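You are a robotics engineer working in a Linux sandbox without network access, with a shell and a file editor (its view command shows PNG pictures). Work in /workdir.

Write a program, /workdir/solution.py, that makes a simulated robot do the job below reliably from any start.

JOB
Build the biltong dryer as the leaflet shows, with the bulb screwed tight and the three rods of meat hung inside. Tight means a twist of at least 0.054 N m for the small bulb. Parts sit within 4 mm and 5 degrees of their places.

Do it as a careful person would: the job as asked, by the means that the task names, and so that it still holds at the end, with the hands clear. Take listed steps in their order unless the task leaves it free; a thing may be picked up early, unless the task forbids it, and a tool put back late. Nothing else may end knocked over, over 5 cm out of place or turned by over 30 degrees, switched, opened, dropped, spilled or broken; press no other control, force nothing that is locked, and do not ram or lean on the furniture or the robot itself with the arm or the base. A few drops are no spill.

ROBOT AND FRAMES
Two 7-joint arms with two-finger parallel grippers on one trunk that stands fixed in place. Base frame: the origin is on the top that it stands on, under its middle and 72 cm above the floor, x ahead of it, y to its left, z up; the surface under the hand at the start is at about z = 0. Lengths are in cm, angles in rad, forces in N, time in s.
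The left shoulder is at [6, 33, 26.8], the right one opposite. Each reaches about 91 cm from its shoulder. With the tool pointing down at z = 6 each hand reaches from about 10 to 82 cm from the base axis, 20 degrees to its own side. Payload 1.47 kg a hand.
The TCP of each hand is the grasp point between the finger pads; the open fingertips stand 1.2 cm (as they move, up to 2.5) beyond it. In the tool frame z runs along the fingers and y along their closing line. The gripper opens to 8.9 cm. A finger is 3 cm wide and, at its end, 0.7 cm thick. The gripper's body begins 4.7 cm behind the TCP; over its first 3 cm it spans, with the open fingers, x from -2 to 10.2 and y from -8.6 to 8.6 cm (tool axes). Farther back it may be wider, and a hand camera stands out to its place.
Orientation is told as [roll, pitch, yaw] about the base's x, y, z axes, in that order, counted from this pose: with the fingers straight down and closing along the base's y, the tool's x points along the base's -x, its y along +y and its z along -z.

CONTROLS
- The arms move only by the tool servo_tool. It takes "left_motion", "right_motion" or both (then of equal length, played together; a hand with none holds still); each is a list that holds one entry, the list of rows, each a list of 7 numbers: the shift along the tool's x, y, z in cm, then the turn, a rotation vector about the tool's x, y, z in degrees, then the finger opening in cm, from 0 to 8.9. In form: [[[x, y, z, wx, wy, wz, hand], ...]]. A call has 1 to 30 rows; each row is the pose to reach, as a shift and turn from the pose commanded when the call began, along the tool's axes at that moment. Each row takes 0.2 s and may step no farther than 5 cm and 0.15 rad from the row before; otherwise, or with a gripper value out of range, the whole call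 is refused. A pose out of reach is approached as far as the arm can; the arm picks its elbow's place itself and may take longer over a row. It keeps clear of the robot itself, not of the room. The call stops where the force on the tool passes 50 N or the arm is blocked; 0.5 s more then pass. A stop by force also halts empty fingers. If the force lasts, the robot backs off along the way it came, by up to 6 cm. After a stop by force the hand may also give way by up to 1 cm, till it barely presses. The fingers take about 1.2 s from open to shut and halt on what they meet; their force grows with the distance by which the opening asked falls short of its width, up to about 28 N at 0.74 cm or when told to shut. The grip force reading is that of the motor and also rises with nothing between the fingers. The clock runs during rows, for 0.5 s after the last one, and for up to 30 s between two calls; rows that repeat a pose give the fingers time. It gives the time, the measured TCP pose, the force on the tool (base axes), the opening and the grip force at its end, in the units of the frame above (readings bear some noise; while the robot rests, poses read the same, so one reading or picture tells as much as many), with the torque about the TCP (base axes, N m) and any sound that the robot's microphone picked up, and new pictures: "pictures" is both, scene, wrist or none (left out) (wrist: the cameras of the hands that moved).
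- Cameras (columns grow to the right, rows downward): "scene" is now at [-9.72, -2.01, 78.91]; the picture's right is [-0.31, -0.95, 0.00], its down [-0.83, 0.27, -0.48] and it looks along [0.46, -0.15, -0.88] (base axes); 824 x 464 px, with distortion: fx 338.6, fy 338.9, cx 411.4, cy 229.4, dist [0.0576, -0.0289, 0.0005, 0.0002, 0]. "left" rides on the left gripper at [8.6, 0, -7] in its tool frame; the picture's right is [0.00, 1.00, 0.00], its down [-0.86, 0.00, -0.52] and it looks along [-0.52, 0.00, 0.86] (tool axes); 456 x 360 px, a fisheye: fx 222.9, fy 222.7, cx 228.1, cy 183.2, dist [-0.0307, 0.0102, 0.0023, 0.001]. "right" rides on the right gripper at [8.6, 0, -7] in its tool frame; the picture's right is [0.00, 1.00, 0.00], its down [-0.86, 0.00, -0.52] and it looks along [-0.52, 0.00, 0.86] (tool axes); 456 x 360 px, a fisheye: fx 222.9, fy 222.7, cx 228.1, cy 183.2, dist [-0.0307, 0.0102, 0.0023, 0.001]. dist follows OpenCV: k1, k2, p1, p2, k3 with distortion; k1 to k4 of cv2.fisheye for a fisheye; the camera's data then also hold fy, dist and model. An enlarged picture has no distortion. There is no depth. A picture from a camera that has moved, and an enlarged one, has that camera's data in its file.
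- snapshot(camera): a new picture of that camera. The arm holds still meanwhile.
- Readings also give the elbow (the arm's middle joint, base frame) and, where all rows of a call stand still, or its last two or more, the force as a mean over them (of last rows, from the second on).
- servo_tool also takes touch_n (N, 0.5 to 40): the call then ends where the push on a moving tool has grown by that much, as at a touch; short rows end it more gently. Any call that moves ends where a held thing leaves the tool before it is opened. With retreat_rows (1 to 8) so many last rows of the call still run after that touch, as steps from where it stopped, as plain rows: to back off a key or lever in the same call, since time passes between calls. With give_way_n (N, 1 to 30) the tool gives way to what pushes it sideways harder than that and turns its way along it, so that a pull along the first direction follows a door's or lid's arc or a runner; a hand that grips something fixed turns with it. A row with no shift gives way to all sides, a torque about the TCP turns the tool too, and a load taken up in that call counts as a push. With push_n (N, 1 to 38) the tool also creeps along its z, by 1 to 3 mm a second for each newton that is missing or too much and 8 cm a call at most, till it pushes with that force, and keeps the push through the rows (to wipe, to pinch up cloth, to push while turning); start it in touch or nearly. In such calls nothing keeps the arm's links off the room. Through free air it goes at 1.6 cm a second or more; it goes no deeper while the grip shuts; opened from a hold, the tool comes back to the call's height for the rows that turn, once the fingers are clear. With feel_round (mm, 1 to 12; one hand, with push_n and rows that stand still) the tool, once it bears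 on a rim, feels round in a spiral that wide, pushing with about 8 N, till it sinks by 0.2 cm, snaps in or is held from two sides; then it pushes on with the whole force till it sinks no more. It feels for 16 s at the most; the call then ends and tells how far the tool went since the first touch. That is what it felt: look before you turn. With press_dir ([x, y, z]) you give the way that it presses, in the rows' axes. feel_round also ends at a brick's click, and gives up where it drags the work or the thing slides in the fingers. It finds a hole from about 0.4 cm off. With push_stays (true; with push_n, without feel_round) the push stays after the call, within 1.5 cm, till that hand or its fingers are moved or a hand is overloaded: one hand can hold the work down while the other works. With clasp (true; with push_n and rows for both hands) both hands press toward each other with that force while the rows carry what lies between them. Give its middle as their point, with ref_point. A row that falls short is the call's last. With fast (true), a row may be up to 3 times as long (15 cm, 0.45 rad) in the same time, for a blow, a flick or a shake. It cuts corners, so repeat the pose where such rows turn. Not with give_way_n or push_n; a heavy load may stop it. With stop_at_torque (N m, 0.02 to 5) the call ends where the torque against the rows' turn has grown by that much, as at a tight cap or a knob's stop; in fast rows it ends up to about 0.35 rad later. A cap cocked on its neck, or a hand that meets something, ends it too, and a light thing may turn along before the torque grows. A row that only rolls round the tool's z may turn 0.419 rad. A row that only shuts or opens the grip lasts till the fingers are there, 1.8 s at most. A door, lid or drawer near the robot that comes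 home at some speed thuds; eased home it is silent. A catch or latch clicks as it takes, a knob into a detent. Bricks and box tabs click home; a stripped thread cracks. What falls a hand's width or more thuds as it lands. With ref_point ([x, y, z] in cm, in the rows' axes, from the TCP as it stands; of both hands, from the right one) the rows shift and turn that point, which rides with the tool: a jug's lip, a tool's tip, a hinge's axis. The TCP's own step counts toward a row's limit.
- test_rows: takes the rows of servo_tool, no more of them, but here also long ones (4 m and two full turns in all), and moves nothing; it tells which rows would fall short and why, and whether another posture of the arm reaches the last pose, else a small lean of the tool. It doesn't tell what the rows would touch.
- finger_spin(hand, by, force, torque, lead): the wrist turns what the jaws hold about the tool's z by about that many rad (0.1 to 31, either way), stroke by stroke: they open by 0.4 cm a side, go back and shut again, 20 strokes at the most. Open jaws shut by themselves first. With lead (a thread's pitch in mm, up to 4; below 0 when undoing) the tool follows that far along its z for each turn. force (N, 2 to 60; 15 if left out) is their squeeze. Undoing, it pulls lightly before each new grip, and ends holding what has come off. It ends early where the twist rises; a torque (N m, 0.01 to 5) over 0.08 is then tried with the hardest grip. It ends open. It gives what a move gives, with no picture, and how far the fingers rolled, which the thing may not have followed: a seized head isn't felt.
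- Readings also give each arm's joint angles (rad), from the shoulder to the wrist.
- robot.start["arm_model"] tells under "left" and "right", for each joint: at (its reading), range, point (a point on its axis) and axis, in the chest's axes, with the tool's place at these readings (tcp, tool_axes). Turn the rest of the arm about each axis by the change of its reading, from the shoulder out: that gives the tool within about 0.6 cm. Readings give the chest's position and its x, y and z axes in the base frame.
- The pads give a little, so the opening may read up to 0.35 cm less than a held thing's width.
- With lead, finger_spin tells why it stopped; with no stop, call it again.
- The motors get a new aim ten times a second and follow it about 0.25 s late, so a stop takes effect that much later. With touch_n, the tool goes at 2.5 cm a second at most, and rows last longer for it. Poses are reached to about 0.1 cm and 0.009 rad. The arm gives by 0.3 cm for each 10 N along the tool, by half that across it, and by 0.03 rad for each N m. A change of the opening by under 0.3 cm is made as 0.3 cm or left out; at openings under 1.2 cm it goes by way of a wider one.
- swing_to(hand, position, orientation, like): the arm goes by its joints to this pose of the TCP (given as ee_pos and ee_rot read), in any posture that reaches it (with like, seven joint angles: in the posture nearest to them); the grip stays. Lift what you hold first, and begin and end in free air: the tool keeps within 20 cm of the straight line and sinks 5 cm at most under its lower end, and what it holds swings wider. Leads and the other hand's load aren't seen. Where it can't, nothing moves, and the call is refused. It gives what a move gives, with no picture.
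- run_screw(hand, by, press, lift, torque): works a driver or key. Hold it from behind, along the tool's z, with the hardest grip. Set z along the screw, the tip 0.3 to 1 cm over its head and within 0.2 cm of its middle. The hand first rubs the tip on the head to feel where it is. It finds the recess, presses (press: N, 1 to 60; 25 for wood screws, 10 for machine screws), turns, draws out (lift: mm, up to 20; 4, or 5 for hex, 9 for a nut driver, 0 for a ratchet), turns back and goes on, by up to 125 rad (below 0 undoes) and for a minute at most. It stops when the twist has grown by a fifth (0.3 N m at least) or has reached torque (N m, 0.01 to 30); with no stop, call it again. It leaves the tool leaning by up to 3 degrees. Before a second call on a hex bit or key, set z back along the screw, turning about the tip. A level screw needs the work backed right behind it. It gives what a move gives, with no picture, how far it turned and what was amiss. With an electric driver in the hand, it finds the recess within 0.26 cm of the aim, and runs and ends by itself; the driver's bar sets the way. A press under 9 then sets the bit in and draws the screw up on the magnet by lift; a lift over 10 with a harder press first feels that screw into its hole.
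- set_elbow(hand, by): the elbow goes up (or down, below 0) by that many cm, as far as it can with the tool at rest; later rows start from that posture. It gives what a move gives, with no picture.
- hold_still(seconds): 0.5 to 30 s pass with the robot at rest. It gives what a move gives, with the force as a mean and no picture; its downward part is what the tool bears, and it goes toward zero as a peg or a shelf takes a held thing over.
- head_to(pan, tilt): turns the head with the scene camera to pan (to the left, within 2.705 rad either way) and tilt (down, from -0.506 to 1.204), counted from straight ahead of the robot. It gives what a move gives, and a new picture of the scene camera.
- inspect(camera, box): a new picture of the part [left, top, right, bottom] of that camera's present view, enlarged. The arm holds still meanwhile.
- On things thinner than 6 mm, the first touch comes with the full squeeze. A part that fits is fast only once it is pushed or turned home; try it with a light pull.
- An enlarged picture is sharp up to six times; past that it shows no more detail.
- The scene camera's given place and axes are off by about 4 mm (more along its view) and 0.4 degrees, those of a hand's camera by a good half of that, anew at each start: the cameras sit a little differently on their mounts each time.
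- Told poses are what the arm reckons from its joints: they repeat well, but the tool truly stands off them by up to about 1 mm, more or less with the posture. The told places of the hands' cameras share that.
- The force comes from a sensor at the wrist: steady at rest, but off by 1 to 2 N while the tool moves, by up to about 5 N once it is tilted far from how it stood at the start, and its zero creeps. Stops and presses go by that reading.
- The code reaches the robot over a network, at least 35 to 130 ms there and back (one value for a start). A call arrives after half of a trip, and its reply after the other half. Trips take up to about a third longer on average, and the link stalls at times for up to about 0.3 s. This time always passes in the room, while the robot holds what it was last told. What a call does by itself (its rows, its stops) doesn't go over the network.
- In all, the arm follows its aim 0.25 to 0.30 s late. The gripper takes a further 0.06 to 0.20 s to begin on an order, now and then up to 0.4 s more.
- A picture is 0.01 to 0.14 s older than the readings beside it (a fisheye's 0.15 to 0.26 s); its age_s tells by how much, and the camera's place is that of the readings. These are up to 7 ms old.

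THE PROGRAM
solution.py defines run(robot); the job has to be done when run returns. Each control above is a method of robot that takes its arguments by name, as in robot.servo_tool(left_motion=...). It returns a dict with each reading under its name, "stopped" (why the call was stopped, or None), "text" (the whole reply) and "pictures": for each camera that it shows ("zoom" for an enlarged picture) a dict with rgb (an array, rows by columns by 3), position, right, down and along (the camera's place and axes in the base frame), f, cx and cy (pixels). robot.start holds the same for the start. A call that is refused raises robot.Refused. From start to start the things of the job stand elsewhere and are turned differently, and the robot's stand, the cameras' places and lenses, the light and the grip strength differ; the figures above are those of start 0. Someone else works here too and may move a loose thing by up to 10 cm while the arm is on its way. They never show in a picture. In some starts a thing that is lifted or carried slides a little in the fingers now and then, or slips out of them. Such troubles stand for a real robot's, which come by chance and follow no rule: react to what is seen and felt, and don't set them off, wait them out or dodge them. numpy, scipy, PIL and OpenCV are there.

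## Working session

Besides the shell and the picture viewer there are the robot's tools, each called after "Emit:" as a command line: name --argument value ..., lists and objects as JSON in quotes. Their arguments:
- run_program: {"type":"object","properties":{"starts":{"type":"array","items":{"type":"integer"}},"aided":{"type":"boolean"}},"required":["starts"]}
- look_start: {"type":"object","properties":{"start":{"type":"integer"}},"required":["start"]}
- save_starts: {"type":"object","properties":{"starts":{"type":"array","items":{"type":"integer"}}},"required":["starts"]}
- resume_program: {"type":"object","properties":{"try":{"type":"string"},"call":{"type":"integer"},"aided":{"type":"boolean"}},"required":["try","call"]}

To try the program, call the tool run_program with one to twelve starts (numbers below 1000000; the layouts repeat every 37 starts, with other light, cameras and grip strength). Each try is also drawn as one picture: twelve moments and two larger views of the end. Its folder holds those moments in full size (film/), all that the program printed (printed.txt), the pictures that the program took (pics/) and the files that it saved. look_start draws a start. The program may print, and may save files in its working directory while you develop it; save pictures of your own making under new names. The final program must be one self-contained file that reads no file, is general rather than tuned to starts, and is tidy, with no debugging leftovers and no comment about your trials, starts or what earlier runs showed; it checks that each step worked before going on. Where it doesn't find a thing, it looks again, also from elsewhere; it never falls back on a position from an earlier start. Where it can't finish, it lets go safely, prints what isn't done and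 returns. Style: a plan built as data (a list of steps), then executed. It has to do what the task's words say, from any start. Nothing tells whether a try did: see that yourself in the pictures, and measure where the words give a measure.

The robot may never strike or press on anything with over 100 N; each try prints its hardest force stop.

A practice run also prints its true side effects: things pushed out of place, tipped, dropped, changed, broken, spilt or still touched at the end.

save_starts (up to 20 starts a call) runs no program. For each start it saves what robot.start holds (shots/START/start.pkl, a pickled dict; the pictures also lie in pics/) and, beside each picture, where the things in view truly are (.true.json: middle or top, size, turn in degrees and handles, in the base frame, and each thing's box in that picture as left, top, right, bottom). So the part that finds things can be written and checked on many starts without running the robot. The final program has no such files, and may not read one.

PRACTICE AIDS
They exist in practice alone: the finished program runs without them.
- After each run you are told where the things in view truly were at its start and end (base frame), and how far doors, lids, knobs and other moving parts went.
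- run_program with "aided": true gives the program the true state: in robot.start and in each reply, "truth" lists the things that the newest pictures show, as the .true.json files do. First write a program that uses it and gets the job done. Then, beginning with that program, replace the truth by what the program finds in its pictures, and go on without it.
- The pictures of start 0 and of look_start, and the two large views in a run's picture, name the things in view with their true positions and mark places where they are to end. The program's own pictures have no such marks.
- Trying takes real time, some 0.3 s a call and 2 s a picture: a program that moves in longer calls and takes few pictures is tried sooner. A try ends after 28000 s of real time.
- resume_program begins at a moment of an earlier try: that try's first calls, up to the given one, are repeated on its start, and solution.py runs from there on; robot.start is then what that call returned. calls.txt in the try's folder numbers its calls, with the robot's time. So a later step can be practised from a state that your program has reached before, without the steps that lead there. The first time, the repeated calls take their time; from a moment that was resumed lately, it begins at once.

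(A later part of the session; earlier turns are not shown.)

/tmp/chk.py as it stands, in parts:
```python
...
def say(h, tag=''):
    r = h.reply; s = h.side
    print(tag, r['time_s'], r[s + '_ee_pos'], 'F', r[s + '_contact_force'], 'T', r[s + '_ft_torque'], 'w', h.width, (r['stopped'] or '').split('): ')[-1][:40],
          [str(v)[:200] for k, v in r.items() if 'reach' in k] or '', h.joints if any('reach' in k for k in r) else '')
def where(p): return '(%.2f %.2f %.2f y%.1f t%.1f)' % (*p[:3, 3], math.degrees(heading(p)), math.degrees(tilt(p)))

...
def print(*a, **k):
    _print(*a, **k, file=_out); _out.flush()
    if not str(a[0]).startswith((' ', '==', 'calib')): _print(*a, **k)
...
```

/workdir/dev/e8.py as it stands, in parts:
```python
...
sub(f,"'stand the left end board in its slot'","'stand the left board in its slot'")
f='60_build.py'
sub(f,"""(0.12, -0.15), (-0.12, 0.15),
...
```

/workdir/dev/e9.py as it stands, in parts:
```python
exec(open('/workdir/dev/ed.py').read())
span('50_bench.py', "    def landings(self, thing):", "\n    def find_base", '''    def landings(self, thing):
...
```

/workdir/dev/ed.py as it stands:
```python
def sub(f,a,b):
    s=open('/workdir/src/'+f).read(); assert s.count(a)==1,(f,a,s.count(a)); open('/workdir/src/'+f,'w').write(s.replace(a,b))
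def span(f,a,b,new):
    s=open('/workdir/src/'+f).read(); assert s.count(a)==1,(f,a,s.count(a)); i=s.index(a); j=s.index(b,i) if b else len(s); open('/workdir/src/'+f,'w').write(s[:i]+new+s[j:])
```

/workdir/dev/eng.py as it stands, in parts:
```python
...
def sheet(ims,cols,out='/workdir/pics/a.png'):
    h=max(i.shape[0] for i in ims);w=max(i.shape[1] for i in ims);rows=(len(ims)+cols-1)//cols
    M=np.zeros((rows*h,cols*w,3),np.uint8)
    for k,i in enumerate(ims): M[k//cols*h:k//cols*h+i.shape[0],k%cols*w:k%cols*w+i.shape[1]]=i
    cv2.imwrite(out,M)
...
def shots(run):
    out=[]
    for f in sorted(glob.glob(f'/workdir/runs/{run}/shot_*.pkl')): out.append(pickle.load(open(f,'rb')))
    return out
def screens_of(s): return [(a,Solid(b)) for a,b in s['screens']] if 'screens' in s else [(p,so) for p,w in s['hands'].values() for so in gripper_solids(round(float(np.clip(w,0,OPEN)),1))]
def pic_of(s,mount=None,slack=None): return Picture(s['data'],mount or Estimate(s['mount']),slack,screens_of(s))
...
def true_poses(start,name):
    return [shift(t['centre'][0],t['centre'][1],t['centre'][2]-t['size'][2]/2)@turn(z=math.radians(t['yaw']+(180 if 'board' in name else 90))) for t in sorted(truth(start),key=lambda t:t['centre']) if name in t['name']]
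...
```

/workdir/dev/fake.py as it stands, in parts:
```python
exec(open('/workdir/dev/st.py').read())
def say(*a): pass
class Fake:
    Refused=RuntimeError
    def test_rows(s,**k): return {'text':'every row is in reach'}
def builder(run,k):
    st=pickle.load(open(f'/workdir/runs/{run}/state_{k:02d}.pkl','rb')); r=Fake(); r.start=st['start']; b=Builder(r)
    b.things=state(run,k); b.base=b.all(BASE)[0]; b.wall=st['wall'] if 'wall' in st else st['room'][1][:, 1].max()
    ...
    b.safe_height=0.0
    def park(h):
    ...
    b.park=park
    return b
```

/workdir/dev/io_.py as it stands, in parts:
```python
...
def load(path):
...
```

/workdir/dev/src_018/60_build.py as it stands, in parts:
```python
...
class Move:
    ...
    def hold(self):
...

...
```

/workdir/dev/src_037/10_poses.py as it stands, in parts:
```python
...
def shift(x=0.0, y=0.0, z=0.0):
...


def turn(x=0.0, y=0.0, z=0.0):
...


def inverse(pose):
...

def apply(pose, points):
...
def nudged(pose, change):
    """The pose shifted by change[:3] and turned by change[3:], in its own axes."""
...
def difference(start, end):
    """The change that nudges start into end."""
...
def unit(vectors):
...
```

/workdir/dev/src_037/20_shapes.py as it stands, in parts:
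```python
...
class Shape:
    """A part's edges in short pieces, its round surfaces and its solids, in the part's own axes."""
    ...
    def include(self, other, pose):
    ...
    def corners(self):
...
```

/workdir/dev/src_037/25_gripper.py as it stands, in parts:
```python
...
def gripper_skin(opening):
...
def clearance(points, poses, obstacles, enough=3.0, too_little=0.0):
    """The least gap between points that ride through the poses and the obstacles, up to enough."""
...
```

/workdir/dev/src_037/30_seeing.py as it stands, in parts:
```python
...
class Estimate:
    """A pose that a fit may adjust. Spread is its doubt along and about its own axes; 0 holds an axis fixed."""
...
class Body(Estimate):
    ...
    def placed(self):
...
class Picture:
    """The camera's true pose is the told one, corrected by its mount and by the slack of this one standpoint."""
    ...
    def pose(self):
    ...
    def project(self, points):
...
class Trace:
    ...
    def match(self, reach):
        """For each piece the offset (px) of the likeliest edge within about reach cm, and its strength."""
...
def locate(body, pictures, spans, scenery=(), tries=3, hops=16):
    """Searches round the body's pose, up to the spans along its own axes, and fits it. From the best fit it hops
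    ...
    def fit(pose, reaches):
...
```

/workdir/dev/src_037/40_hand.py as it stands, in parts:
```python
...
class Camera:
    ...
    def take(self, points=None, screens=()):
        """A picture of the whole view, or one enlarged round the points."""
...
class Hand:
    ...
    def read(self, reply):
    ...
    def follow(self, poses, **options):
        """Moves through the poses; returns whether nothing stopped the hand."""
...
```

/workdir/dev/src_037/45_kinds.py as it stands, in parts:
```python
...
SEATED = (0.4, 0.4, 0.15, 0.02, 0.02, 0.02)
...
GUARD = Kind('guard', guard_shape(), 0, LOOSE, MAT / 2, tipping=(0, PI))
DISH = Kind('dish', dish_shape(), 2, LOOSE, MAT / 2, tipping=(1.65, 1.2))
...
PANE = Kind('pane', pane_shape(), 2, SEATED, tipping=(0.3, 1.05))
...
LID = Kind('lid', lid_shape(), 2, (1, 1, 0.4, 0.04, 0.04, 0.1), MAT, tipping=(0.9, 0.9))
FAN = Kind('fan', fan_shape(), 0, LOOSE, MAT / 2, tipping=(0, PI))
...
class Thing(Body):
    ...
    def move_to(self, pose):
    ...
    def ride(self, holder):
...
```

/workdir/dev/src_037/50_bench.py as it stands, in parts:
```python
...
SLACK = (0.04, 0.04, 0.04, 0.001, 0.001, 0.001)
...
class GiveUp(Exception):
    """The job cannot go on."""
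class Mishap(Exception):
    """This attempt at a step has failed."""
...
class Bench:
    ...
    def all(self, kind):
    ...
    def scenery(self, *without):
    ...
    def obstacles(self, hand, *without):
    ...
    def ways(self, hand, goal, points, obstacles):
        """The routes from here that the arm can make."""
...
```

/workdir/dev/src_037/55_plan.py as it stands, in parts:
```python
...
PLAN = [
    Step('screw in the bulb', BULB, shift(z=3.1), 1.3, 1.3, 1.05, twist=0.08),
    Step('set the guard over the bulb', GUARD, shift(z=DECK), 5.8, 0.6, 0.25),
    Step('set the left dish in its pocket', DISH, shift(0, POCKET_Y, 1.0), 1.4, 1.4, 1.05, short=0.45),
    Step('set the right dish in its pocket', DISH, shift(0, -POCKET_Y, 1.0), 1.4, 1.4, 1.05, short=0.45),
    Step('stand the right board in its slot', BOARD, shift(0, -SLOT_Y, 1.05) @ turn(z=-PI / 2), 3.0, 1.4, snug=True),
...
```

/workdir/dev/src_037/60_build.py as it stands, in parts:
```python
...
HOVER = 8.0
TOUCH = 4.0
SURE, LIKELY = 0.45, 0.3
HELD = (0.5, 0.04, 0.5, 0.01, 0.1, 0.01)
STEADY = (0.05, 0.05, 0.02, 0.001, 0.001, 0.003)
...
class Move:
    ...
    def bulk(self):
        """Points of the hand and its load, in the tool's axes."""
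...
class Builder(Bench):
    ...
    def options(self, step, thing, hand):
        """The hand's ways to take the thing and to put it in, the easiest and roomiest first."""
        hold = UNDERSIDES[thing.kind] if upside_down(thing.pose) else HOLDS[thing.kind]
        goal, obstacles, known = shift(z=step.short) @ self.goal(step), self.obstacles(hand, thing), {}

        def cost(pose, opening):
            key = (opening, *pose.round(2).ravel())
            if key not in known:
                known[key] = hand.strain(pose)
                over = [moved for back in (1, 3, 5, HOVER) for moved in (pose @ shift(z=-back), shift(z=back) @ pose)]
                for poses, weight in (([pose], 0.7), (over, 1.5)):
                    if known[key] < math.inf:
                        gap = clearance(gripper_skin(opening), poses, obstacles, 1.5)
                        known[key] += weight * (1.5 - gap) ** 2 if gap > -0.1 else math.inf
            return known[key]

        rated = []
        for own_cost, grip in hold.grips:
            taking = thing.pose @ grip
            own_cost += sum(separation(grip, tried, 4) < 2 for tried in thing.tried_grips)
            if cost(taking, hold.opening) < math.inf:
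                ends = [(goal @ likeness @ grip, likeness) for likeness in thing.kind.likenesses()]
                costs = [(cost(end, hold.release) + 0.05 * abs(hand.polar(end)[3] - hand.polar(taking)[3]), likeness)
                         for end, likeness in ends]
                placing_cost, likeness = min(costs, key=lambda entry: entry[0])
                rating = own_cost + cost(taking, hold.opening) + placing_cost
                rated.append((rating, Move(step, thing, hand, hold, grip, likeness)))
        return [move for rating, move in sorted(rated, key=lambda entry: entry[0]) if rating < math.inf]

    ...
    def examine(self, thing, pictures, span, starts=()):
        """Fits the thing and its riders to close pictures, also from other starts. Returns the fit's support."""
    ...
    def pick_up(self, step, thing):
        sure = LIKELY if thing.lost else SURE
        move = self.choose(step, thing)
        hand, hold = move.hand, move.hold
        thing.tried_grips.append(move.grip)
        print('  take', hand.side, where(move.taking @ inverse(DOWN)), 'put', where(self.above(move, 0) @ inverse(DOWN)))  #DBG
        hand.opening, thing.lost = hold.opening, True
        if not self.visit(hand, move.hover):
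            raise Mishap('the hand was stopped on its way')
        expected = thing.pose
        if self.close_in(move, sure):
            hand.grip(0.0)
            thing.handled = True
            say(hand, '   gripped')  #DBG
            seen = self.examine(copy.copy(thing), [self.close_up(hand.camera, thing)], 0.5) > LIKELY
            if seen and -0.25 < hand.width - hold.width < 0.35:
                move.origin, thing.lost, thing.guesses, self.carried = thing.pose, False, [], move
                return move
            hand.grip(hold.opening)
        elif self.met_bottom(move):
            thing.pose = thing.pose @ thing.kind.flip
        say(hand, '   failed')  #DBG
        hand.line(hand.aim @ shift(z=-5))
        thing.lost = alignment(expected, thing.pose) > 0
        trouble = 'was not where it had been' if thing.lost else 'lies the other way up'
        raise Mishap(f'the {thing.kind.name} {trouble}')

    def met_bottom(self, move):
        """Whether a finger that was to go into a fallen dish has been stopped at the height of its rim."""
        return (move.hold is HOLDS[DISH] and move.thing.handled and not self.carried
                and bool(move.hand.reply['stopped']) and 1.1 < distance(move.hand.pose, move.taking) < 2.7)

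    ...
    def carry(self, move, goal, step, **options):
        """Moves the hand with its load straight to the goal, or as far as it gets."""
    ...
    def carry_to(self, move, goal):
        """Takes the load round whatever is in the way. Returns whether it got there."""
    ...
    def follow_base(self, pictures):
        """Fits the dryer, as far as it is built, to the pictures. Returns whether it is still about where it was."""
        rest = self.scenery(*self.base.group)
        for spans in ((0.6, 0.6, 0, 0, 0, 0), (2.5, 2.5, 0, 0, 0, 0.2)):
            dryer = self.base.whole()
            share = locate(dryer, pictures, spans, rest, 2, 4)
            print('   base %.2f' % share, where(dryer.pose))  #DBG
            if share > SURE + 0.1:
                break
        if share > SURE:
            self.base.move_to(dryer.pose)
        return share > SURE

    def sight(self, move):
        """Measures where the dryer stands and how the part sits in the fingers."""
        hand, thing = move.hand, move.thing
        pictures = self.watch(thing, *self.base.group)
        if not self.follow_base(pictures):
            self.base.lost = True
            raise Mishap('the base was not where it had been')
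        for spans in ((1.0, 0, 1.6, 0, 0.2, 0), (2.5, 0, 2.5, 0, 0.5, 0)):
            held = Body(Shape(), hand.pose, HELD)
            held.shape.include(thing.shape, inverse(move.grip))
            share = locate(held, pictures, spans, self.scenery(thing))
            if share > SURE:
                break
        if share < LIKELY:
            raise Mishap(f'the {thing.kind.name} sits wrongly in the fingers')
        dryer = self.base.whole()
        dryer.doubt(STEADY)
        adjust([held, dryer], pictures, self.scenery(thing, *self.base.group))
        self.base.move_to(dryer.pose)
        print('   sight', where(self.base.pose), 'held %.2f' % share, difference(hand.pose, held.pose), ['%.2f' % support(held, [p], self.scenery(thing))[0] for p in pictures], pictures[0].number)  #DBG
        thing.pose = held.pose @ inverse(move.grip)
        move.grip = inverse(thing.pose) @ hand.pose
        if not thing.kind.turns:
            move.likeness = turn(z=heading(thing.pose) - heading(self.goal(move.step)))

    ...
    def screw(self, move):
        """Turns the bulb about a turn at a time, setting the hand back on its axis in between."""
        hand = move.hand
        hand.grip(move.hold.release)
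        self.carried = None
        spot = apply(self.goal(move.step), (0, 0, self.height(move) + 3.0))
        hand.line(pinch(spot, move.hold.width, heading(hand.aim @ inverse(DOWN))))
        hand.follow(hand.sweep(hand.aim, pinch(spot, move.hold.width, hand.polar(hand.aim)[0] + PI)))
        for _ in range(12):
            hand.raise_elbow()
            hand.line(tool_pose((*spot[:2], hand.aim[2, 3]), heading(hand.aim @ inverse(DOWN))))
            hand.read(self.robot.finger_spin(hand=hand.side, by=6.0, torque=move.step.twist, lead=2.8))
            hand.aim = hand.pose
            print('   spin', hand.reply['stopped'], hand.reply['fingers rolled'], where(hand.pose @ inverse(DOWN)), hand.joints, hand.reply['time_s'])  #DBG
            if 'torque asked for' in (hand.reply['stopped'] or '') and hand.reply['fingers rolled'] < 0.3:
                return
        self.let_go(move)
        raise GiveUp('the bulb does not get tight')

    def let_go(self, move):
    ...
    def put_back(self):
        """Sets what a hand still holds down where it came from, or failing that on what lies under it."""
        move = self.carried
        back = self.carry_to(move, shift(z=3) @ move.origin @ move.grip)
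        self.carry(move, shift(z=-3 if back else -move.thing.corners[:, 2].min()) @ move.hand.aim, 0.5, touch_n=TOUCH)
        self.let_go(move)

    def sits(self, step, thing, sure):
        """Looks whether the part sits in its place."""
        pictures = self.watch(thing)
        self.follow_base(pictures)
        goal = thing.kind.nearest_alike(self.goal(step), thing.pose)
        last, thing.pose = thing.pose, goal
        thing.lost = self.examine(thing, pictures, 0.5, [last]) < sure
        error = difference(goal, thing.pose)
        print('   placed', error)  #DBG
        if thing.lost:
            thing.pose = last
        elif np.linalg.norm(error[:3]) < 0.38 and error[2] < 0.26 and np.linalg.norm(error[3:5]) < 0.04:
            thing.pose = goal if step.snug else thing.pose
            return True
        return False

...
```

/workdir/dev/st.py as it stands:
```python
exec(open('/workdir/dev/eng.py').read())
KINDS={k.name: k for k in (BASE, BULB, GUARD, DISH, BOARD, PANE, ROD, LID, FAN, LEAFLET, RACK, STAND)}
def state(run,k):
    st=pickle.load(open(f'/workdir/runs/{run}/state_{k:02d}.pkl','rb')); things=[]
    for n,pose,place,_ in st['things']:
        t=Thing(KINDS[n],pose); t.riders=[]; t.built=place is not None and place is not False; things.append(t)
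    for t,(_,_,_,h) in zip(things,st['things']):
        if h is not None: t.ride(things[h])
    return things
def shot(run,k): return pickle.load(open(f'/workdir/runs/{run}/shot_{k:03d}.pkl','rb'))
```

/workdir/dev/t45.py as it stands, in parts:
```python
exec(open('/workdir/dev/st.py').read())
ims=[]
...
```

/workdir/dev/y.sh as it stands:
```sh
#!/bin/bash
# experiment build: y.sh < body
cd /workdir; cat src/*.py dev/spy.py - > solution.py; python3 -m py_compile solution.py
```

View /workdir/pics/a.png

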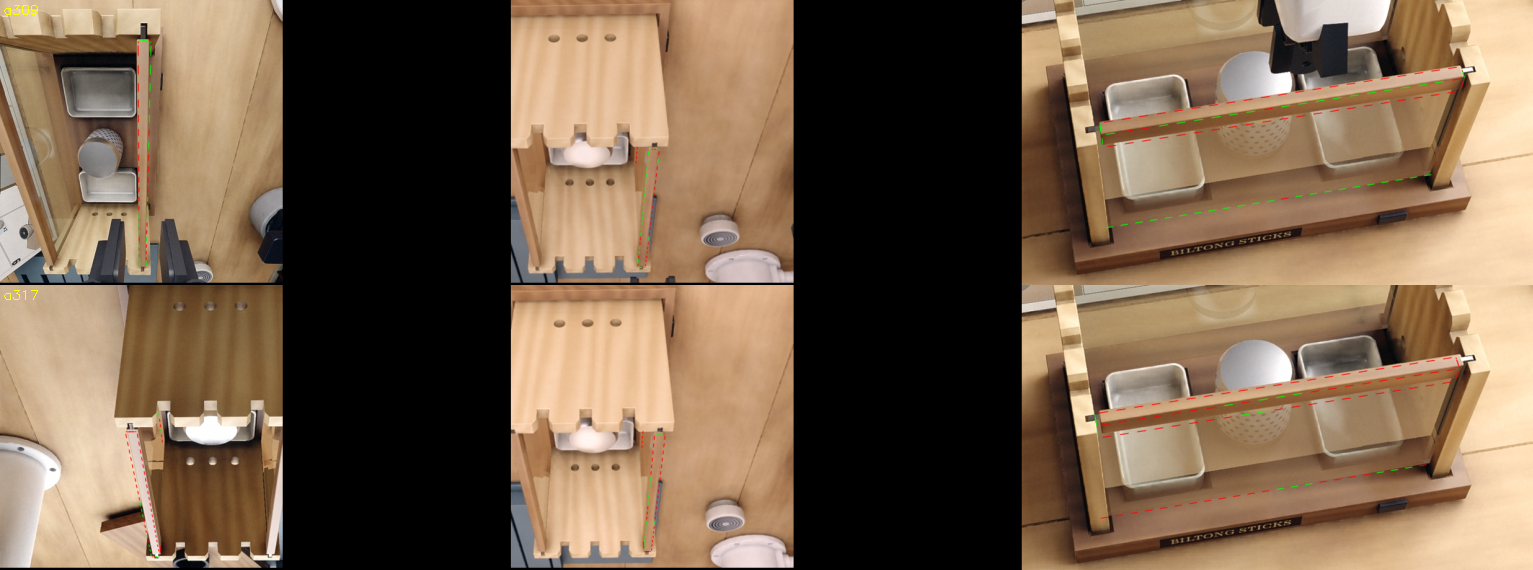

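```bash
cd /workdir && cat > dev/t52.py <<'EOF'
exec(open('/workdir/dev/fake.py').read())
import io,contextlib
run='038_start68'
for nums,scr in (((309,310,311),101),((317,318,319),None)):
  out=[]
  for trial in range(25):
    b=builder(run,8)
    pane=min(b.all(PANE),key=lambda t:t.pose[0,3]); pane.ride(None); pane.built=False
    rng=np.random.default_rng(trial)
    b.base.move_to(nudged(b.base.pose,rng.normal(size=6)*(.04,.04,.02,.001,.001,.001)))
    pane.pose=nudged(pane.pose,rng.normal(size=6)*(.1,.15,.08,.003,.005,.002))
    for c in (b.hands[0].camera,b.hands[1].camera,b.scene): c.mount.pose=nudged(c.mount.pose,rng.normal(size=6)*(.02,.02,.05,.0005,.0005,.0005))
    P=[]
    for i,n in enumerate(nums):
        d=load(f'/workdir/runs/037_start68/pics/{n}_zoom.png')
        cam=(b.hands[0].camera,b.hands[1].camera,b.scene)[i]
        P.append(Picture(d,cam.mount,Estimate(np.eye(4),SLACK),screens_of(shot(run,scr+i)) if scr else ()))
        P[-1].number=n
    b.watch=lambda *t:P
    f=io.StringIO()
    with contextlib.redirect_stdout(f): ok=b.sits(PLAN[7],pane,LIKELY)
    L=f.getvalue().split('\n'); print(nums[0],ok,L[-3][15:26],L[-2])
EOF
timeout 500 python3 dev/t52.py | sort -k2,2 -s | cut -c1-110 | awk '$2=="False" || NR%4==0'; python3 - <<'EOF'
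import glob,re,numpy as np,collections
D=collections.defaultdict(list)
for f in glob.glob('/workdir/runs/*/log.txt'):
    L=open(f).read().split('\n')
    for a,b in zip(L,L[1:]):
        m=re.match(r'\s+examine ([a-z ]+) 0',a)
        if m and b.strip().startswith('placed ['): D[m[1]].append([float(v) for v in b.split('[')[1].split(']')[0].split()])
np.set_printoptions(precision=3,suppress=True)
for k,v in D.items():
    v=np.array(v); print(k,len(v),'sd',v.std(0),'max',np.abs(v).max(0),'zmax',v[:,2].max())
EOF
```

```text
309 False  0.77 0.79     placed [ 0.756 -0.021 -0.012 -0.01  -0.047 -0.001]
317 False  0.78 0.79     placed [ 0.71  -0.093 -0.007 -0.004 -0.047  0.001]
317 False  0.76 0.77     placed [ 0.715  0.112 -0.087 -0.002 -0.045  0.001]
317 False  0.76 0.77     placed [ 0.717 -0.041 -0.042 -0.001 -0.047  0.001]
309 True  0.76 0.75     placed [ 0.008  0.016 -0.061  0.001  0.006  0.002]
309 True  0.76 0.75     placed [ 0.018 -0.095 -0.06  -0.004  0.007  0.   ]
309 True  0.76 0.76     placed [ 0.006 -0.03  -0.078 -0.003  0.007  0.001]
309 True  0.77 0.77     placed [ 0.02  -0.088 -0.03  -0.004  0.006  0.001]
309 True  0.76 0.76     placed [ 0.019 -0.106 -0.053 -0.004  0.006  0.001]
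309 True  0.76 0.76     placed [ 0.017 -0.087 -0.066 -0.004  0.006  0.001]
317 True  0.76 0.76     placed [-0.023 -0.085 -0.067 -0.002  0.007  0.001]
317 True  0.75 0.73     placed [ 0.001 -0.082 -0.079 -0.003  0.008  0.001]
317 True  0.77 0.77     placed [-0.005 -0.137 -0.056 -0.004  0.007  0.001]
317 True  0.77 0.76     placed [-0.006 -0.094 -0.05  -0.004  0.007  0.001]
317 True  0.76 0.73     placed [-0.001 -0.081 -0.012 -0.003  0.006  0.001]
bulb 30 sd [0.057 0.082 0.031 0.003 0.002 0.   ] max [0.311 0.432 0.124 0.008 0.006 0.   ] zmax 0.023
guard 29 sd [0.057 0.06  0.049 0.004 0.003 0.001] max [0.163 0.167 0.223 0.014 0.008 0.004] zmax -0.008
dish 54 sd [0.079 0.08  0.073 0.009 0.003 0.005] max [0.42  0.198 0.463 0.057 0.012 0.017] zmax 0.463
end board 46 sd [0.041 0.042 0.042 0.002 0.002 0.003] max [0.1   0.093 0.133 0.006 0.004 0.009] zmax 0.133
pane 37 sd [0.091 0.067 0.059 0.003 0.008 0.002] max [0.238 0.192 0.146 0.006 0.017 0.005] zmax 0.146
rod 48 sd [0.039 0.057 0.042 0.003 0.002 0.003] max [0.108 0.171 0.112 0.006 0.005 0.007] zmax 0.095
lid 15 sd [0.208 0.077 0.08  0.001 0.002 0.003] max [0.828 0.202 0.302 0.002 0.004 0.008] zmax 0.05
fan 12 sd [0.073 0.083 0.046 0.005 0.002 0.   ] max [0.153 0.233 0.133 0.011 0.005 0.001] zmax 0.011
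```

```bash
cd /workdir && python3 - <<'EOF'
import glob,re,numpy as np,collections
for f in sorted(glob.glob('/workdir/runs/*/log.txt')):
    L=open(f).read().split('\n')
    for i,(a,b) in enumerate(zip(L,L[1:])):
        m=re.match(r'\s+examine ([a-z ]+) 0',a)
        if m and b.strip().startswith('placed ['):
            v=np.array([float(v) for v in b.split('[')[1].split(']')[0].split()])
            if np.linalg.norm(v[:3])>0.28 or np.linalg.norm(v[3:5])>0.025: print(f.split('/')[3],a.strip(),b.strip(),'|',L[i+2][:70])
EOF
ls runs | cut -c1-3 | uniq -c | tr '\n' ' '; ls runs/022_*/state_13.pkl | wc -l; cat dev/t20.py
```

```text
018_start2 examine bulb 0.75 (26.19 -8.43 3.14 y-15.1 t0.0) -> (26.60 -8.09 3.16 y-15.1 t0.0) 25 placed [ 0.311  0.432  0.023 -0.    -0.001 -0.   ] | == step 1 set the guard over the bulb calls 70 cpu 51
021_start14 examine lid 0.42 0.88 (30.48 6.67 15.35 y0.1 t0.0) -> (31.31 6.47 15.05 y-0.1 t0.2) 171 placed [ 0.828 -0.202 -0.302 -0.002  0.003 -0.004] | put on the lid: the lid does not sit in its place
022_start24 examine dish 0.44 0.53 (32.51 4.09 1.02 y176.8 t0.1) -> (32.10 4.32 1.48 y176.2 t3.4) 49 placed [ 0.42  -0.198  0.463 -0.057  0.012 -0.01 ] | set the left dish in its pocket: the dish does not sit in its place
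      1 002       1 004       1 005       1 006       1 007       1 008       1 009       1 010       1 011       1 012       3 013       2 014       1 015       1 016       1 017       4 018       1 019       2 020      12 021      12 022       1 023      12 024       1 025       1 026       1 027      12 028      12 029       1 030      12 031       8 032      12 033       6 036      12 037       2 038 0
exec(open('/workdir/dev/fake.py').read())
import time
for run in sys.argv[1:]:
  for k in range(13):
    try: b=builder(run,k)
    except FileNotFoundError: break
    step=PLAN[k]; th=next(t for t in b.all(step.kind) if not t.built); t=time.time()
    m=b.choose(step,th); h=m.hand
    c=next(b.ways(h,m.hover,gripper_skin(m.hold.opening),b.obstacles(h)))
    g=next(b.routes(h,m.taking,b.above(m,step.entry+1.2),m.bulk(),b.obstacles(h,th)))
    print(run,k,th.kind.name,h.side,'%.1fs'%(time.time()-t),'coming',len(c),'top %.0f'%max(p[2,3] for p in c),'going',len(g),'bottom max %.1f'%max((p@inverse(m.grip))[2,3] for p in g), 'maxstep %.1f %.2f'%(max(distance(p,q) for p,q in zip(g,g[1:])),max(np.linalg.norm(difference(p,q)[3:]) for p,q in zip(g,g[1:]))))ls: cannot access 'runs/022_*/state_13.pkl': No such file or directory
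```

```bash
cd /workdir && ls -d runs/022_* | tr '\n' ' '; for d in runs/022_*; do echo -n "$(ls $d/shot_* 2>/dev/null | wc -l)/$(ls $d/state_* 2>/dev/null| wc -l) "; done; echo; grep "sight" runs/022_start24/log.txt | head -3; grep -h "sight" runs/022*/log.txt | awk '{for(i=1;i<=NF;i++) if($i=="held" && $(i+1)<0.6) print}' | cut -c1-170; du -sh runs
```

```text
runs/022_start15 runs/022_start16 runs/022_start17 runs/022_start19 runs/022_start20 runs/022_start21 runs/022_start22 runs/022_start23 runs/022_start24 runs/022_start25 runs/022_start35 runs/022_start36 168/0 80/0 168/0 156/0 200/0 166/0 170/0 167/0 79/0 186/0 57/0 164/0 
   sight (31.26 -3.35 -0.06 y0.0 t0.1) held 0.49 [ 0.305 -0.001 -0.252 -0.     0.035  0.   ] ['0.67', '0.45', '0.71'] [] 21
   sight (32.13 -2.71 -0.02 y-3.2 t0.1) held 0.65 [ 0.131  0.001  0.526  0.003  0.004 -0.001] ['0.47', '0.77', '0.46'] [] 31
   sight (32.13 -2.60 0.02 y-3.2 t0.2) held 0.65 [ 0.019 -0.032 -0.138  0.003  0.002 -0.001] ['0.43', '0.74', '0.73'] [] 34
   sight (31.79 -3.07 -0.00 y-2.8 t0.3) held 0.58 [ 0.068  0.005 -0.204 -0.006 -0.019  0.001] ['0.45', '0.55', '0.78'] [] 91
   sight (31.30 -13.51 -0.05 y-0.1 t0.1) held 0.59 [-0.038 -0.002  0.158  0.     0.01  -0.   ] ['0.73', '1.00', '1.00'] [] 21
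   sight (31.21 -13.52 -0.06 y-0.0 t0.1) held 0.58 [ 0.173  0.007  0.006 -0.001 -0.021  0.   ] ['0.64', '1.00', '1.00'] [] 21
   sight (31.26 -3.43 -0.04 y0.1 t0.1) held 0.55 [ 0.006  0.025  0.018 -0.002 -0.021  0.   ] ['0.63', '1.00', '0.50'] [] 21
   sight (31.25 -3.34 0.01 y-0.0 t0.1) held 0.38 [-1.081 -0.001 -0.009  0.001  0.526  0.001] ['0.62', '0.44', '0.00'] [] 54
   sight (31.28 -3.32 -0.02 y0.2 t0.1) held 0.58 [ 0.62  -0.017  0.96   0.005 -0.182 -0.011] ['0.65', '0.63', '0.59'] [] 57
   sight (31.26 -3.35 -0.06 y0.0 t0.1) held 0.49 [ 0.305 -0.001 -0.252 -0.     0.035  0.   ] ['0.67', '0.45', '0.71'] [] 21
   sight (32.17 -2.71 0.01 y-3.2 t0.1) held 0.58 [-0.679 -0.022  0.458 -0.005 -0.018  0.003] ['0.56', '0.67', '0.67'] [] 44
   sight (31.24 -3.45 -0.01 y0.0 t0.0) held 0.58 [ 0.049  0.019  0.081 -0.001 -0.019  0.   ] ['0.72', '1.00', '0.83'] [] 21
   sight (26.23 -18.56 -0.01 y-0.1 t0.1) held 0.58 [ 0.097  0.008  0.061 -0.    -0.008  0.   ] ['0.67', '1.00', '0.86'] [] 21
3.0G	runs
```

```bash
cd /workdir && grep -l "0.526  0.001" runs/022*/log.txt; grep -B8 "0.526  0.001" runs/022*/log.txt -h | cut -c1-200; cat > dev/body_carry.py <<'EOF'
def _slow(self, move, goal):
    hand = move.hand
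    way = next(self.ways(hand, goal, move.bulk(), self.obstacles(hand, move.thing)))
    for k in range(0, len(way), 2):
        hand.follow(way[k:k + 2]); say(hand, '  row %d' % k)
        p = self.take(hand.camera); q = self.take(self.scene); print('   shots', p.number, q.number, hand.elbow)
    raise GiveUp('end')
Builder.carry_to = _slow
Builder.stand_back = lambda self: None
EOF
(python3 -c "print(open('dev/body.py').read()%(3,4,'038_start60'))"; cat dev/body_carry.py) | dev/y.sh; python3 -c "import pickle;print(pickle.load(open('runs/038_start60/state_03.pkl','rb'))['calls'])"
```

```text
runs/022_start23/log.txt
== step 3 set the right dish in its pocket calls 121 cpu 55
  take left (18.05 40.91 4.17 y-177.3 t27.4) put (31.23 -12.89 4.89 y-0.0 t29.9)
   examine dish 0.54 0.43 0.51 (18.33 38.29 0.22 y2.4 t2.7) -> (18.15 37.99 0.31 y1.7 t4.0) 50
   examine dish 0.82 (18.15 37.99 0.31 y1.7 t4.0) -> (18.11 37.98 0.34 y2.0 t4.9) 52
   near 0.89
   gripped 302.3 [17.72, 40.75, 4.23] F [-0.2, -0.3, 2.7] T [-0.09, -0.05, 0.0] w 0.33  
   examine dish 0.78 (18.11 37.98 0.34 y2.0 t4.9) -> (18.05 38.02 0.30 y2.9 t5.1) 53
   base 0.74 (31.25 -3.34 0.00 y-0.0 t0.1)
   sight (31.25 -3.34 0.01 y-0.0 t0.1) held 0.38 [-1.081 -0.001 -0.009  0.001  0.526  0.001] ['0.62', '0.44', '0.00'] [] 54
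146
```

Emit:
resume_program --try "038_start60" --call 146

```text
start 60: the program ran to its end; ended at 387 s after 69 calls; force stops 0; side effects: dry dish is still touched; picture: runs/039_start60/film.png
truly, at the start (base frame, cm): dryer base middle [31.1, -3.5, 2.2], turned -90.0 degrees; bulb guard middle [59.5, 31.7, 3.3], turned 101.0 degrees; drip dish middle [27.1, 48.8, 1.8], turned -27.0 degrees; end board middle [48.1, 33.0, 8.1], turned -180.0 degrees; window pane middle [39.5, 33.0, 7.4], turned -90.0 degrees; drip dish middle [17.9, 38.0, 1.7], turned 91.0 degrees; end board middle [52.7, 33.0, 8.1], turned -180.0 degrees; window pane middle [43.7, 33.0, 7.4], turned -90.0 degrees; rod of biltong middle [43.7, -43.2, 8.6], turned -96.0 degrees; rod of biltong middle [47.8, -43.6, 8.6], turned -96.0 degrees; rod of biltong middle [52.0, -44.0, 8.6], turned -96.0 degrees; dryer lid middle [25.7, -46.7, 2.2], turned 95.0 degrees; round fan middle [23.0, 25.2, 2.2], turned 155.0 degrees; small bulb middle [34.1, 29.0, 3.3], turned -90.0 degrees; biltong dryer leaflet middle [53.6, -3.8, 13.3], turned -88.0 degrees; panel rack middle [38.5, 33.0, 1.6], turned -90.0 degrees
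truly, at the end (base frame, cm): dryer base middle [31.0, -3.3, 2.2], turned -93.0 degrees; bulb guard middle [31.2, -3.3, 5.7], turned 53.0 degrees; drip dish middle [31.6, 3.6, 2.3], turned -93.0 degrees; end board middle [48.1, 33.0, 8.1], turned -180.0 degrees; window pane middle [39.5, 33.0, 7.4], turned -90.0 degrees; drip dish middle [30.9, -10.1, 4.6], turned -92.0 degrees; end board middle [52.7, 33.0, 8.1], turned -180.0 degrees; window pane middle [43.7, 33.0, 7.4], turned -90.0 degrees; rod of biltong middle [43.7, -43.2, 8.6], turned -96.0 degrees; rod of biltong middle [47.8, -43.6, 8.6], turned -96.0 degrees; rod of biltong middle [52.0, -44.0, 8.6], turned -96.0 degrees; dryer lid middle [25.7, -46.7, 2.2], turned 95.0 degrees; round fan middle [23.0, 25.2, 2.2], turned 155.0 degrees; biltong dryer leaflet middle [53.6, -3.8, 13.3], turned -88.0 degrees; rod stand middle [38.7, -42.7, 7.1], turned -96.0 degrees
GIVE UP 3 end
```

```bash
cd /workdir && cat runs/039_start60/log.txt | cut -c1-150 | grep -v shots; python3 - <<'EOF'
exec(open('/workdir/dev/st.py').read())
S=[s for s in shots('039_start60') if s['camera']=='left'][3:]
ims=[]
for k,s in enumerate(S):
    im=s['data']['rgb'][...,::-1].copy()
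    im=cv2.resize(im,(228,180)); cv2.putText(im,str(2*k-2),(4,14),0,.45,(0,255,255)); ims.append(im)
sheet(ims,6)
EOF
```

```text
== step 3 set the right dish in its pocket calls 146 cpu 1 [0.476, -0.305]
  take left (17.87 40.78 4.13 y-174.1 t28.6) put (30.71 -12.78 4.90 y-3.1 t30.0)
   examine dish 0.51 0.47 0.46 (18.23 38.11 0.24 y5.9 t1.2) -> (18.23 38.08 0.31 y2.0 t4.9) 1
   examine dish 0.68 (18.23 38.08 0.31 y2.0 t4.9) -> (18.22 38.05 0.31 y1.7 t4.9) 3
   near 0.61
   gripped 363.5 [17.82, 40.8, 4.21] F [0.1, -1.4, 1.2] T [0.13, 0.11, -0.13] w 0.32   
   examine dish 0.77 (18.22 38.05 0.31 y1.7 t4.9) -> (18.18 38.29 0.36 y2.0 t4.8) 4
  row 0 365.6 [17.78, 40.7, 7.01] F [1.1, -2.5, -6.9] T [0.55, -0.1, -0.07] w 0.36   
  row 2 366.7 [17.87, 40.92, 13.39] F [0.9, -1.4, -1.5] T [0.21, 0.18, -0.1] w 0.29   
  row 4 367.9 [17.89, 40.74, 16.1] F [0.9, -1.5, -1.2] T [0.23, 0.16, -0.11] w 0.29   
  row 6 369.0 [19.49, 40.74, 16.22] F [0.6, -1.3, -0.9] T [0.21, 0.1, -0.08] w 0.29   
  row 8 370.1 [22.98, 40.05, 16.15] F [0.8, -1.2, -1.0] T [0.2, 0.12, -0.06] w 0.29   
  row 10 371.3 [26.38, 38.7, 16.19] F [0.2, -0.8, -0.9] T [0.13, 0.04, -0.03] w 0.29   
  row 12 372.4 [27.68, 36.3, 16.19] F [0.3, -0.5, -0.7] T [0.09, 0.03, -0.02] w 0.29   
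  row 14 373.6 [28.01, 33.62, 16.12] F [0.1, -0.1, -0.7] T [0.03, 0.01, 0.01] w 0.29   
  row 16 374.9 [28.72, 30.85, 16.16] F [0.3, 0.2, -0.7] T [0.0, 0.02, 0.0] w 0.29   
  row 18 376.1 [30.8, 27.49, 16.16] F [-0.3, 0.3, -0.6] T [-0.04, -0.08, 0.0] w 0.29   
  row 20 377.2 [32.69, 23.59, 16.18] F [-0.3, 0.5, -0.6] T [-0.08, -0.07, -0.01] w 0.29   
  row 22 378.4 [34.31, 18.92, 16.22] F [0.0, 0.9, -0.5] T [-0.14, -0.01, -0.03] w 0.29   
  row 24 379.5 [35.37, 13.58, 16.18] F [-0.6, 1.0, -0.7] T [-0.14, -0.11, -0.03] w 0.29   
  row 26 380.6 [35.71, 7.61, 16.14] F [-1.2, 1.6, -0.8] T [-0.2, -0.16, -0.07] w 0.29   
  row 28 381.9 [35.2, 1.08, 16.24] F [-0.8, 1.7, -0.5] T [-0.24, -0.14, -0.1] w 0.29   
  row 30 383.0 [33.61, -5.83, 16.14] F [-0.6, 1.6, -0.4] T [-0.23, -0.07, -0.11] w 0.29   
  row 32 384.2 [30.72, -12.79, 16.2] F [-0.9, 1.7, -0.6] T [-0.24, -0.11, -0.14] w 0.29   
  row 34 385.3 [30.71, -12.77, 13.34] F [-0.9, 1.9, -0.4] T [-0.27, -0.1, -0.14] w 0.29   
  row 36 386.5 [30.72, -12.73, 7.48] F [-1.0, 1.9, -0.5] T [-0.26, -0.14, -0.14] w 0.29   
GIVE UP 3 end
```

View /workdir/pics/a.png

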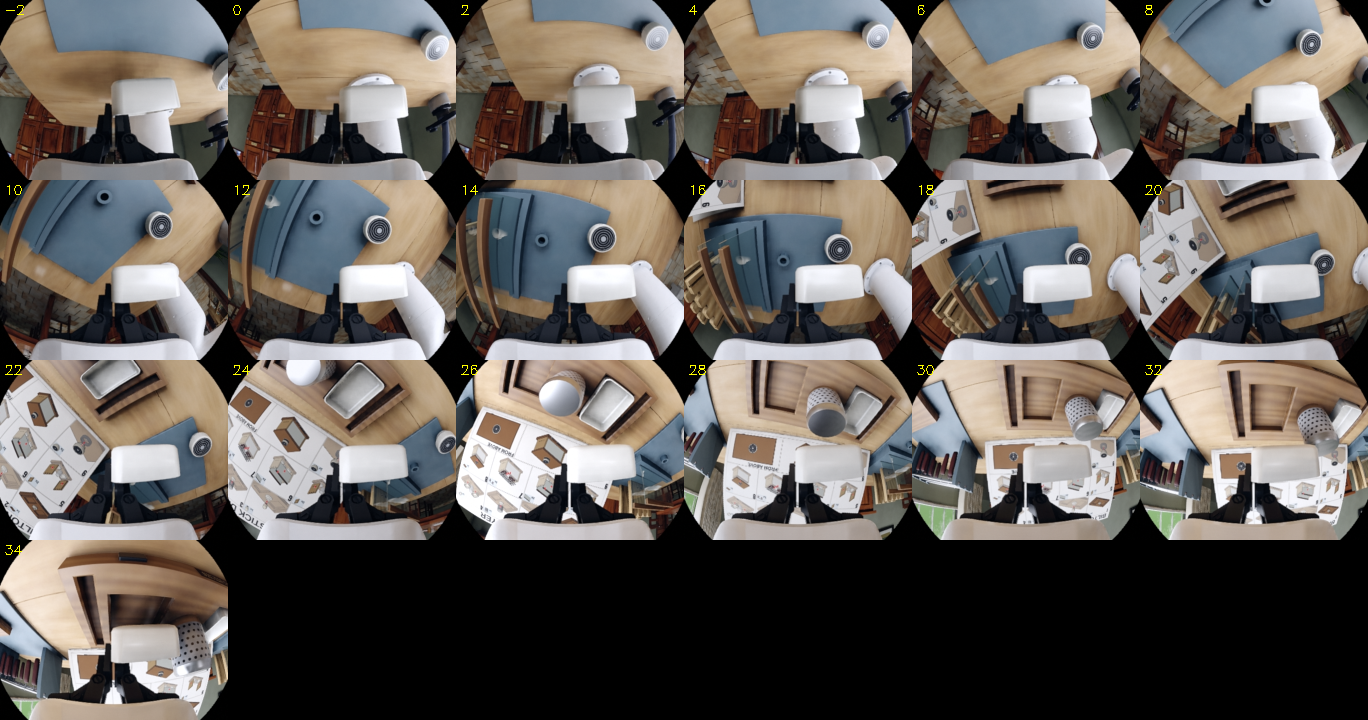

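```bash
cd /workdir && python3 - <<'EOF'
exec(open('/workdir/dev/st.py').read())
S=shots('039_start60'); ims=[]
for k in (0,2,3,4,6):
    im=S[k]['data']['rgb'][...,::-1].copy(); im=cv2.resize(im,None,fx=456/im.shape[1],fy=456/im.shape[1]); cv2.putText(im,str(k),(4,14),0,.45,(0,255,255)); ims.append(im)
for k in (5,):
    p=pic_of(S[k]); c=p.project(np.array([10,35,2.])).astype(int); im=S[k]['data']['rgb'][...,::-1][c[1]-57:c[1]+57,c[0]-57:c[0]+57]; ims.append(cv2.resize(im,None,fx=4,fy=4,interpolation=cv2.INTER_CUBIC))
sheet(ims,3)
EOF
```

```text
(no output)
```

View /workdir/pics/a.png

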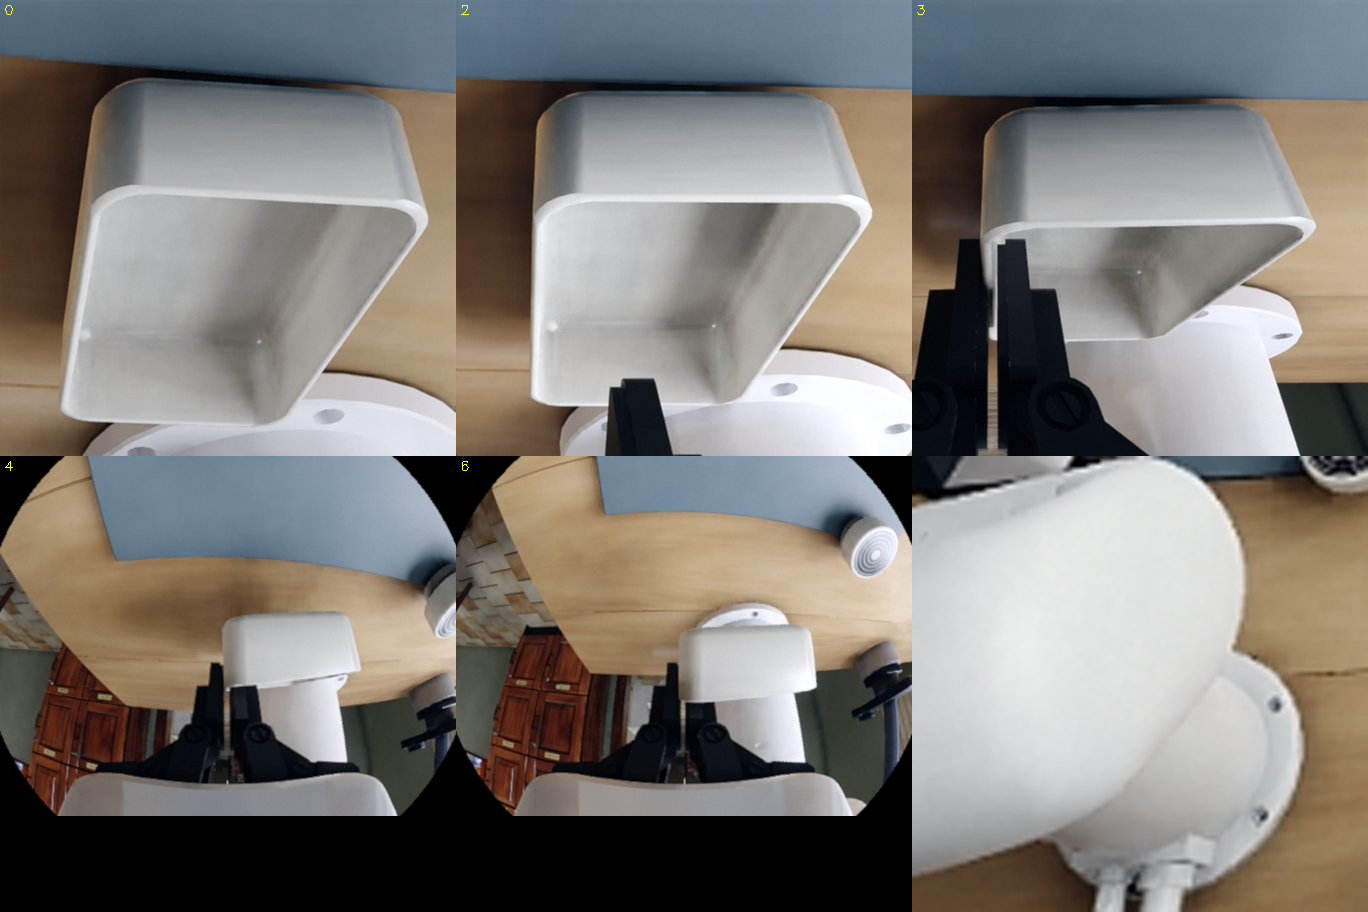

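```bash
cd /workdir && python3 - <<'EOF'
exec(open('/workdir/dev/st.py').read())
out=[]
for s in range(37):
    for name,kind in (('dish',DISH),('fan',FAN),('guard',GUARD),('lid',LID)):
        try: poses=true_poses(s,name)
        except Exception as e: continue
        for p in poses:
            pts=apply(p,kind.shape.skin)
            r=min(np.hypot(pts[:,0]-6,np.abs(pts[:,1])-33))
            if r<11.5 and p[0,3]<40: out.append((round(r,1),s,name,where(p)))
for o in sorted(out): print(*o)
EOF
```

```text
7.4 14 dish (11.40 43.80 0.00 y74.0 t0.0)
7.8 23 dish (17.90 38.00 0.40 y-179.0 t0.0)
7.9 11 fan (6.90 22.40 0.00 y176.0 t0.0)
8.3 22 dish (18.40 34.30 0.40 y126.0 t0.0)
8.7 2 fan (4.40 21.60 0.00 y30.0 t0.0)
8.7 26 fan (3.70 21.80 0.00 y-112.0 t0.0)
8.8 12 lid (15.10 -53.70 0.70 y-113.0 t0.0)
8.8 19 dish (10.60 20.20 0.00 y98.0 t0.0)
9.2 33 dish (14.70 44.40 0.00 y28.0 t0.0)
9.4 33 dish (19.90 31.30 0.70 y-136.0 t0.0)
9.6 6 dish (5.20 18.50 0.00 y-109.0 t0.0)
9.9 15 dish (17.80 42.30 0.40 y-175.0 t0.0)
10.0 10 dish (17.60 39.70 0.00 y-40.0 t0.0)
10.0 21 fan (7.40 20.30 0.00 y-140.0 t0.0)
10.1 20 fan (17.30 26.90 0.00 y77.0 t0.0)
10.1 35 dish (7.00 18.10 0.00 y80.0 t0.0)
10.2 8 dish (20.10 37.50 0.40 y144.0 t0.0)
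10.4 29 dish (11.60 20.70 0.00 y-140.0 t0.0)
10.5 29 dish (20.30 34.80 0.50 y-56.0 t0.0)
10.6 3 guard (11.30 20.90 0.00 y40.0 t0.0)
10.6 22 guard (6.10 19.80 0.00 y85.0 t0.0)
10.7 5 dish (17.00 22.70 0.00 y79.0 t0.0)
11.3 0 dish (19.70 35.70 0.40 y-75.0 t0.0)
11.3 16 fan (6.10 18.90 0.00 y-44.0 t0.0)
11.3 23 lid (25.70 -46.70 0.60 y-175.0 t0.0)
11.3 25 fan (17.50 24.80 0.00 y14.0 t0.0)
11.3 36 lid (25.40 -38.50 0.50 y-174.0 t0.0)
11.5 27 lid (28.40 -46.70 0.70 y-145.0 t0.0)
```

```bash
cd /workdir && cat > dev/e10.py <<'EOF'
exec(open('/workdir/dev/ed.py').read())
F='60_build.py'
span(F,"        for spans in ((1.0, 0, 1.6, 0, 0.2, 0), (2.5","        if share < LIKELY:\n            raise Mishap(f'the {thing.kind.name} sits wrongly","""        share, held = self.fit_load(move, pictures)
""")
sub(F,"    def sight(self, move):",'''    def fit_load(self, move, pictures):
        """Fits the part in the fingers; unless it plainly sits as it did, also as if it had slid or swung in them.
        Returns the support and the fitted body, whose pose is that of a tool that would hold it as before."""
        shape, fits = Shape(), []
        shape.include(move.thing.shape, inverse(move.grip))
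        for slide, swing in SLIDES:
            held = Body(shape, move.hand.pose @ shift(z=slide) @ turn(y=swing), HELD)
            share = locate(held, pictures, (1.0, 0, 1.6, 0, 0.2, 0), self.scenery(move.thing))
            print('    load', slide, swing, '%.2f' % share, difference(move.hand.pose, held.pose))  #DBG
            fits.append((share - DOUBT * bool(fits), held))
            if fits[0][0] > PLAIN:
                break
        return max(fits, key=lambda fit: fit[0])

    def sight(self, move):''')
sub(F,"SURE, LIKELY = 0.45, 0.3\n","""# Shares of a thing's edges that a fit has to find, and by how much it has to beat the expected one.
PLAIN, SURE, LIKELY, DOUBT = 0.62, 0.45, 0.3, 0.06
SLIDES = ((0, 0), (2, 0), (0.6, 0.3), (0.6, -0.3), (0.6, 0.6), (0.6, -0.6))
FOOT_ROOM = 9.5
""")
sub(F,"            if share > SURE + 0.1:\n","            if share > SURE + 0.1:\n")
span(F,"        last, thing.pose = thing.pose, goal\n","        error = difference(goal, thing.pose)","""        placed = Body(thing.shape, goal, SEATED)
        as_planned = locate(placed, pictures, (0.3, 0.3, 0, 0, 0, 0), self.scenery(thing), hops=0)
        last, thing.pose = thing.pose, goal
        share = self.examine(thing, pictures, 0.5, [last])
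        print('   planned %.2f' % as_planned, difference(goal, placed.pose))  #DBG
        if as_planned > share - DOUBT:
            thing.pose = placed.pose
        thing.lost = max(share, as_planned) < sure
""")
sub(F,"""            if cost(taking, hold.opening) < math.inf:
""","""            if cost(taking, hold.opening) < math.inf:
                own_cost += 8 * (0.5 - clearance(gripper_skin(hold.width), [taking], obstacles, 0.5))
""")
sub(F,"""self.carried = thing.pose, False, [], move
""","""self.carried = thing.pose, False, [], move
                self.draw_clear(move)
""")
sub(F,"    def met_bottom(self, move):",'''    def draw_clear(self, move):
        """Draws a thing that lies at the foot of the arm away from there, where it would catch when lifted."""
        outwards = min(apply(move.thing.pose, move.thing.shape.skin)[:, :2] - move.hand.shoulder, key=np.linalg.norm)
        lacking = FOOT_ROOM - np.linalg.norm(outwards)
        if lacking > 0:
            self.carry(move, shift(*lacking * unit(outwards), 0.8) @ move.hand.aim, 0.5, touch_n=TOUCH)
            say(move.hand, '   drawn %.1f' % lacking)  #DBG

    def met_bottom(self, move):''')
span(F,"        back = self.carry_to(move, shift(z=3)","        self.let_go(move)\n\n    def sits","""        height = max(HOVER, move.step.entry + 1.2)
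        if not self.carry_to(move, shift(z=height) @ move.origin @ move.grip):
            height = move.thing.corners[:, 2].min()
        self.carry(move, shift(z=-height) @ move.hand.aim, 0.5, touch_n=TOUCH)
""")
EOF
python3 dev/e10.py && awk 'length>120 && !/#DBG/' src/*.py; timeout 500 python3 dev/t52.py | awk '{print $2}' | sort | uniq -c; sed -i 's/L\[-3\]\[15:26\],L\[-2\]/L[-4][15:26],L[-3],L[-2]/' dev/t52.py
```

```text
     50 True
```

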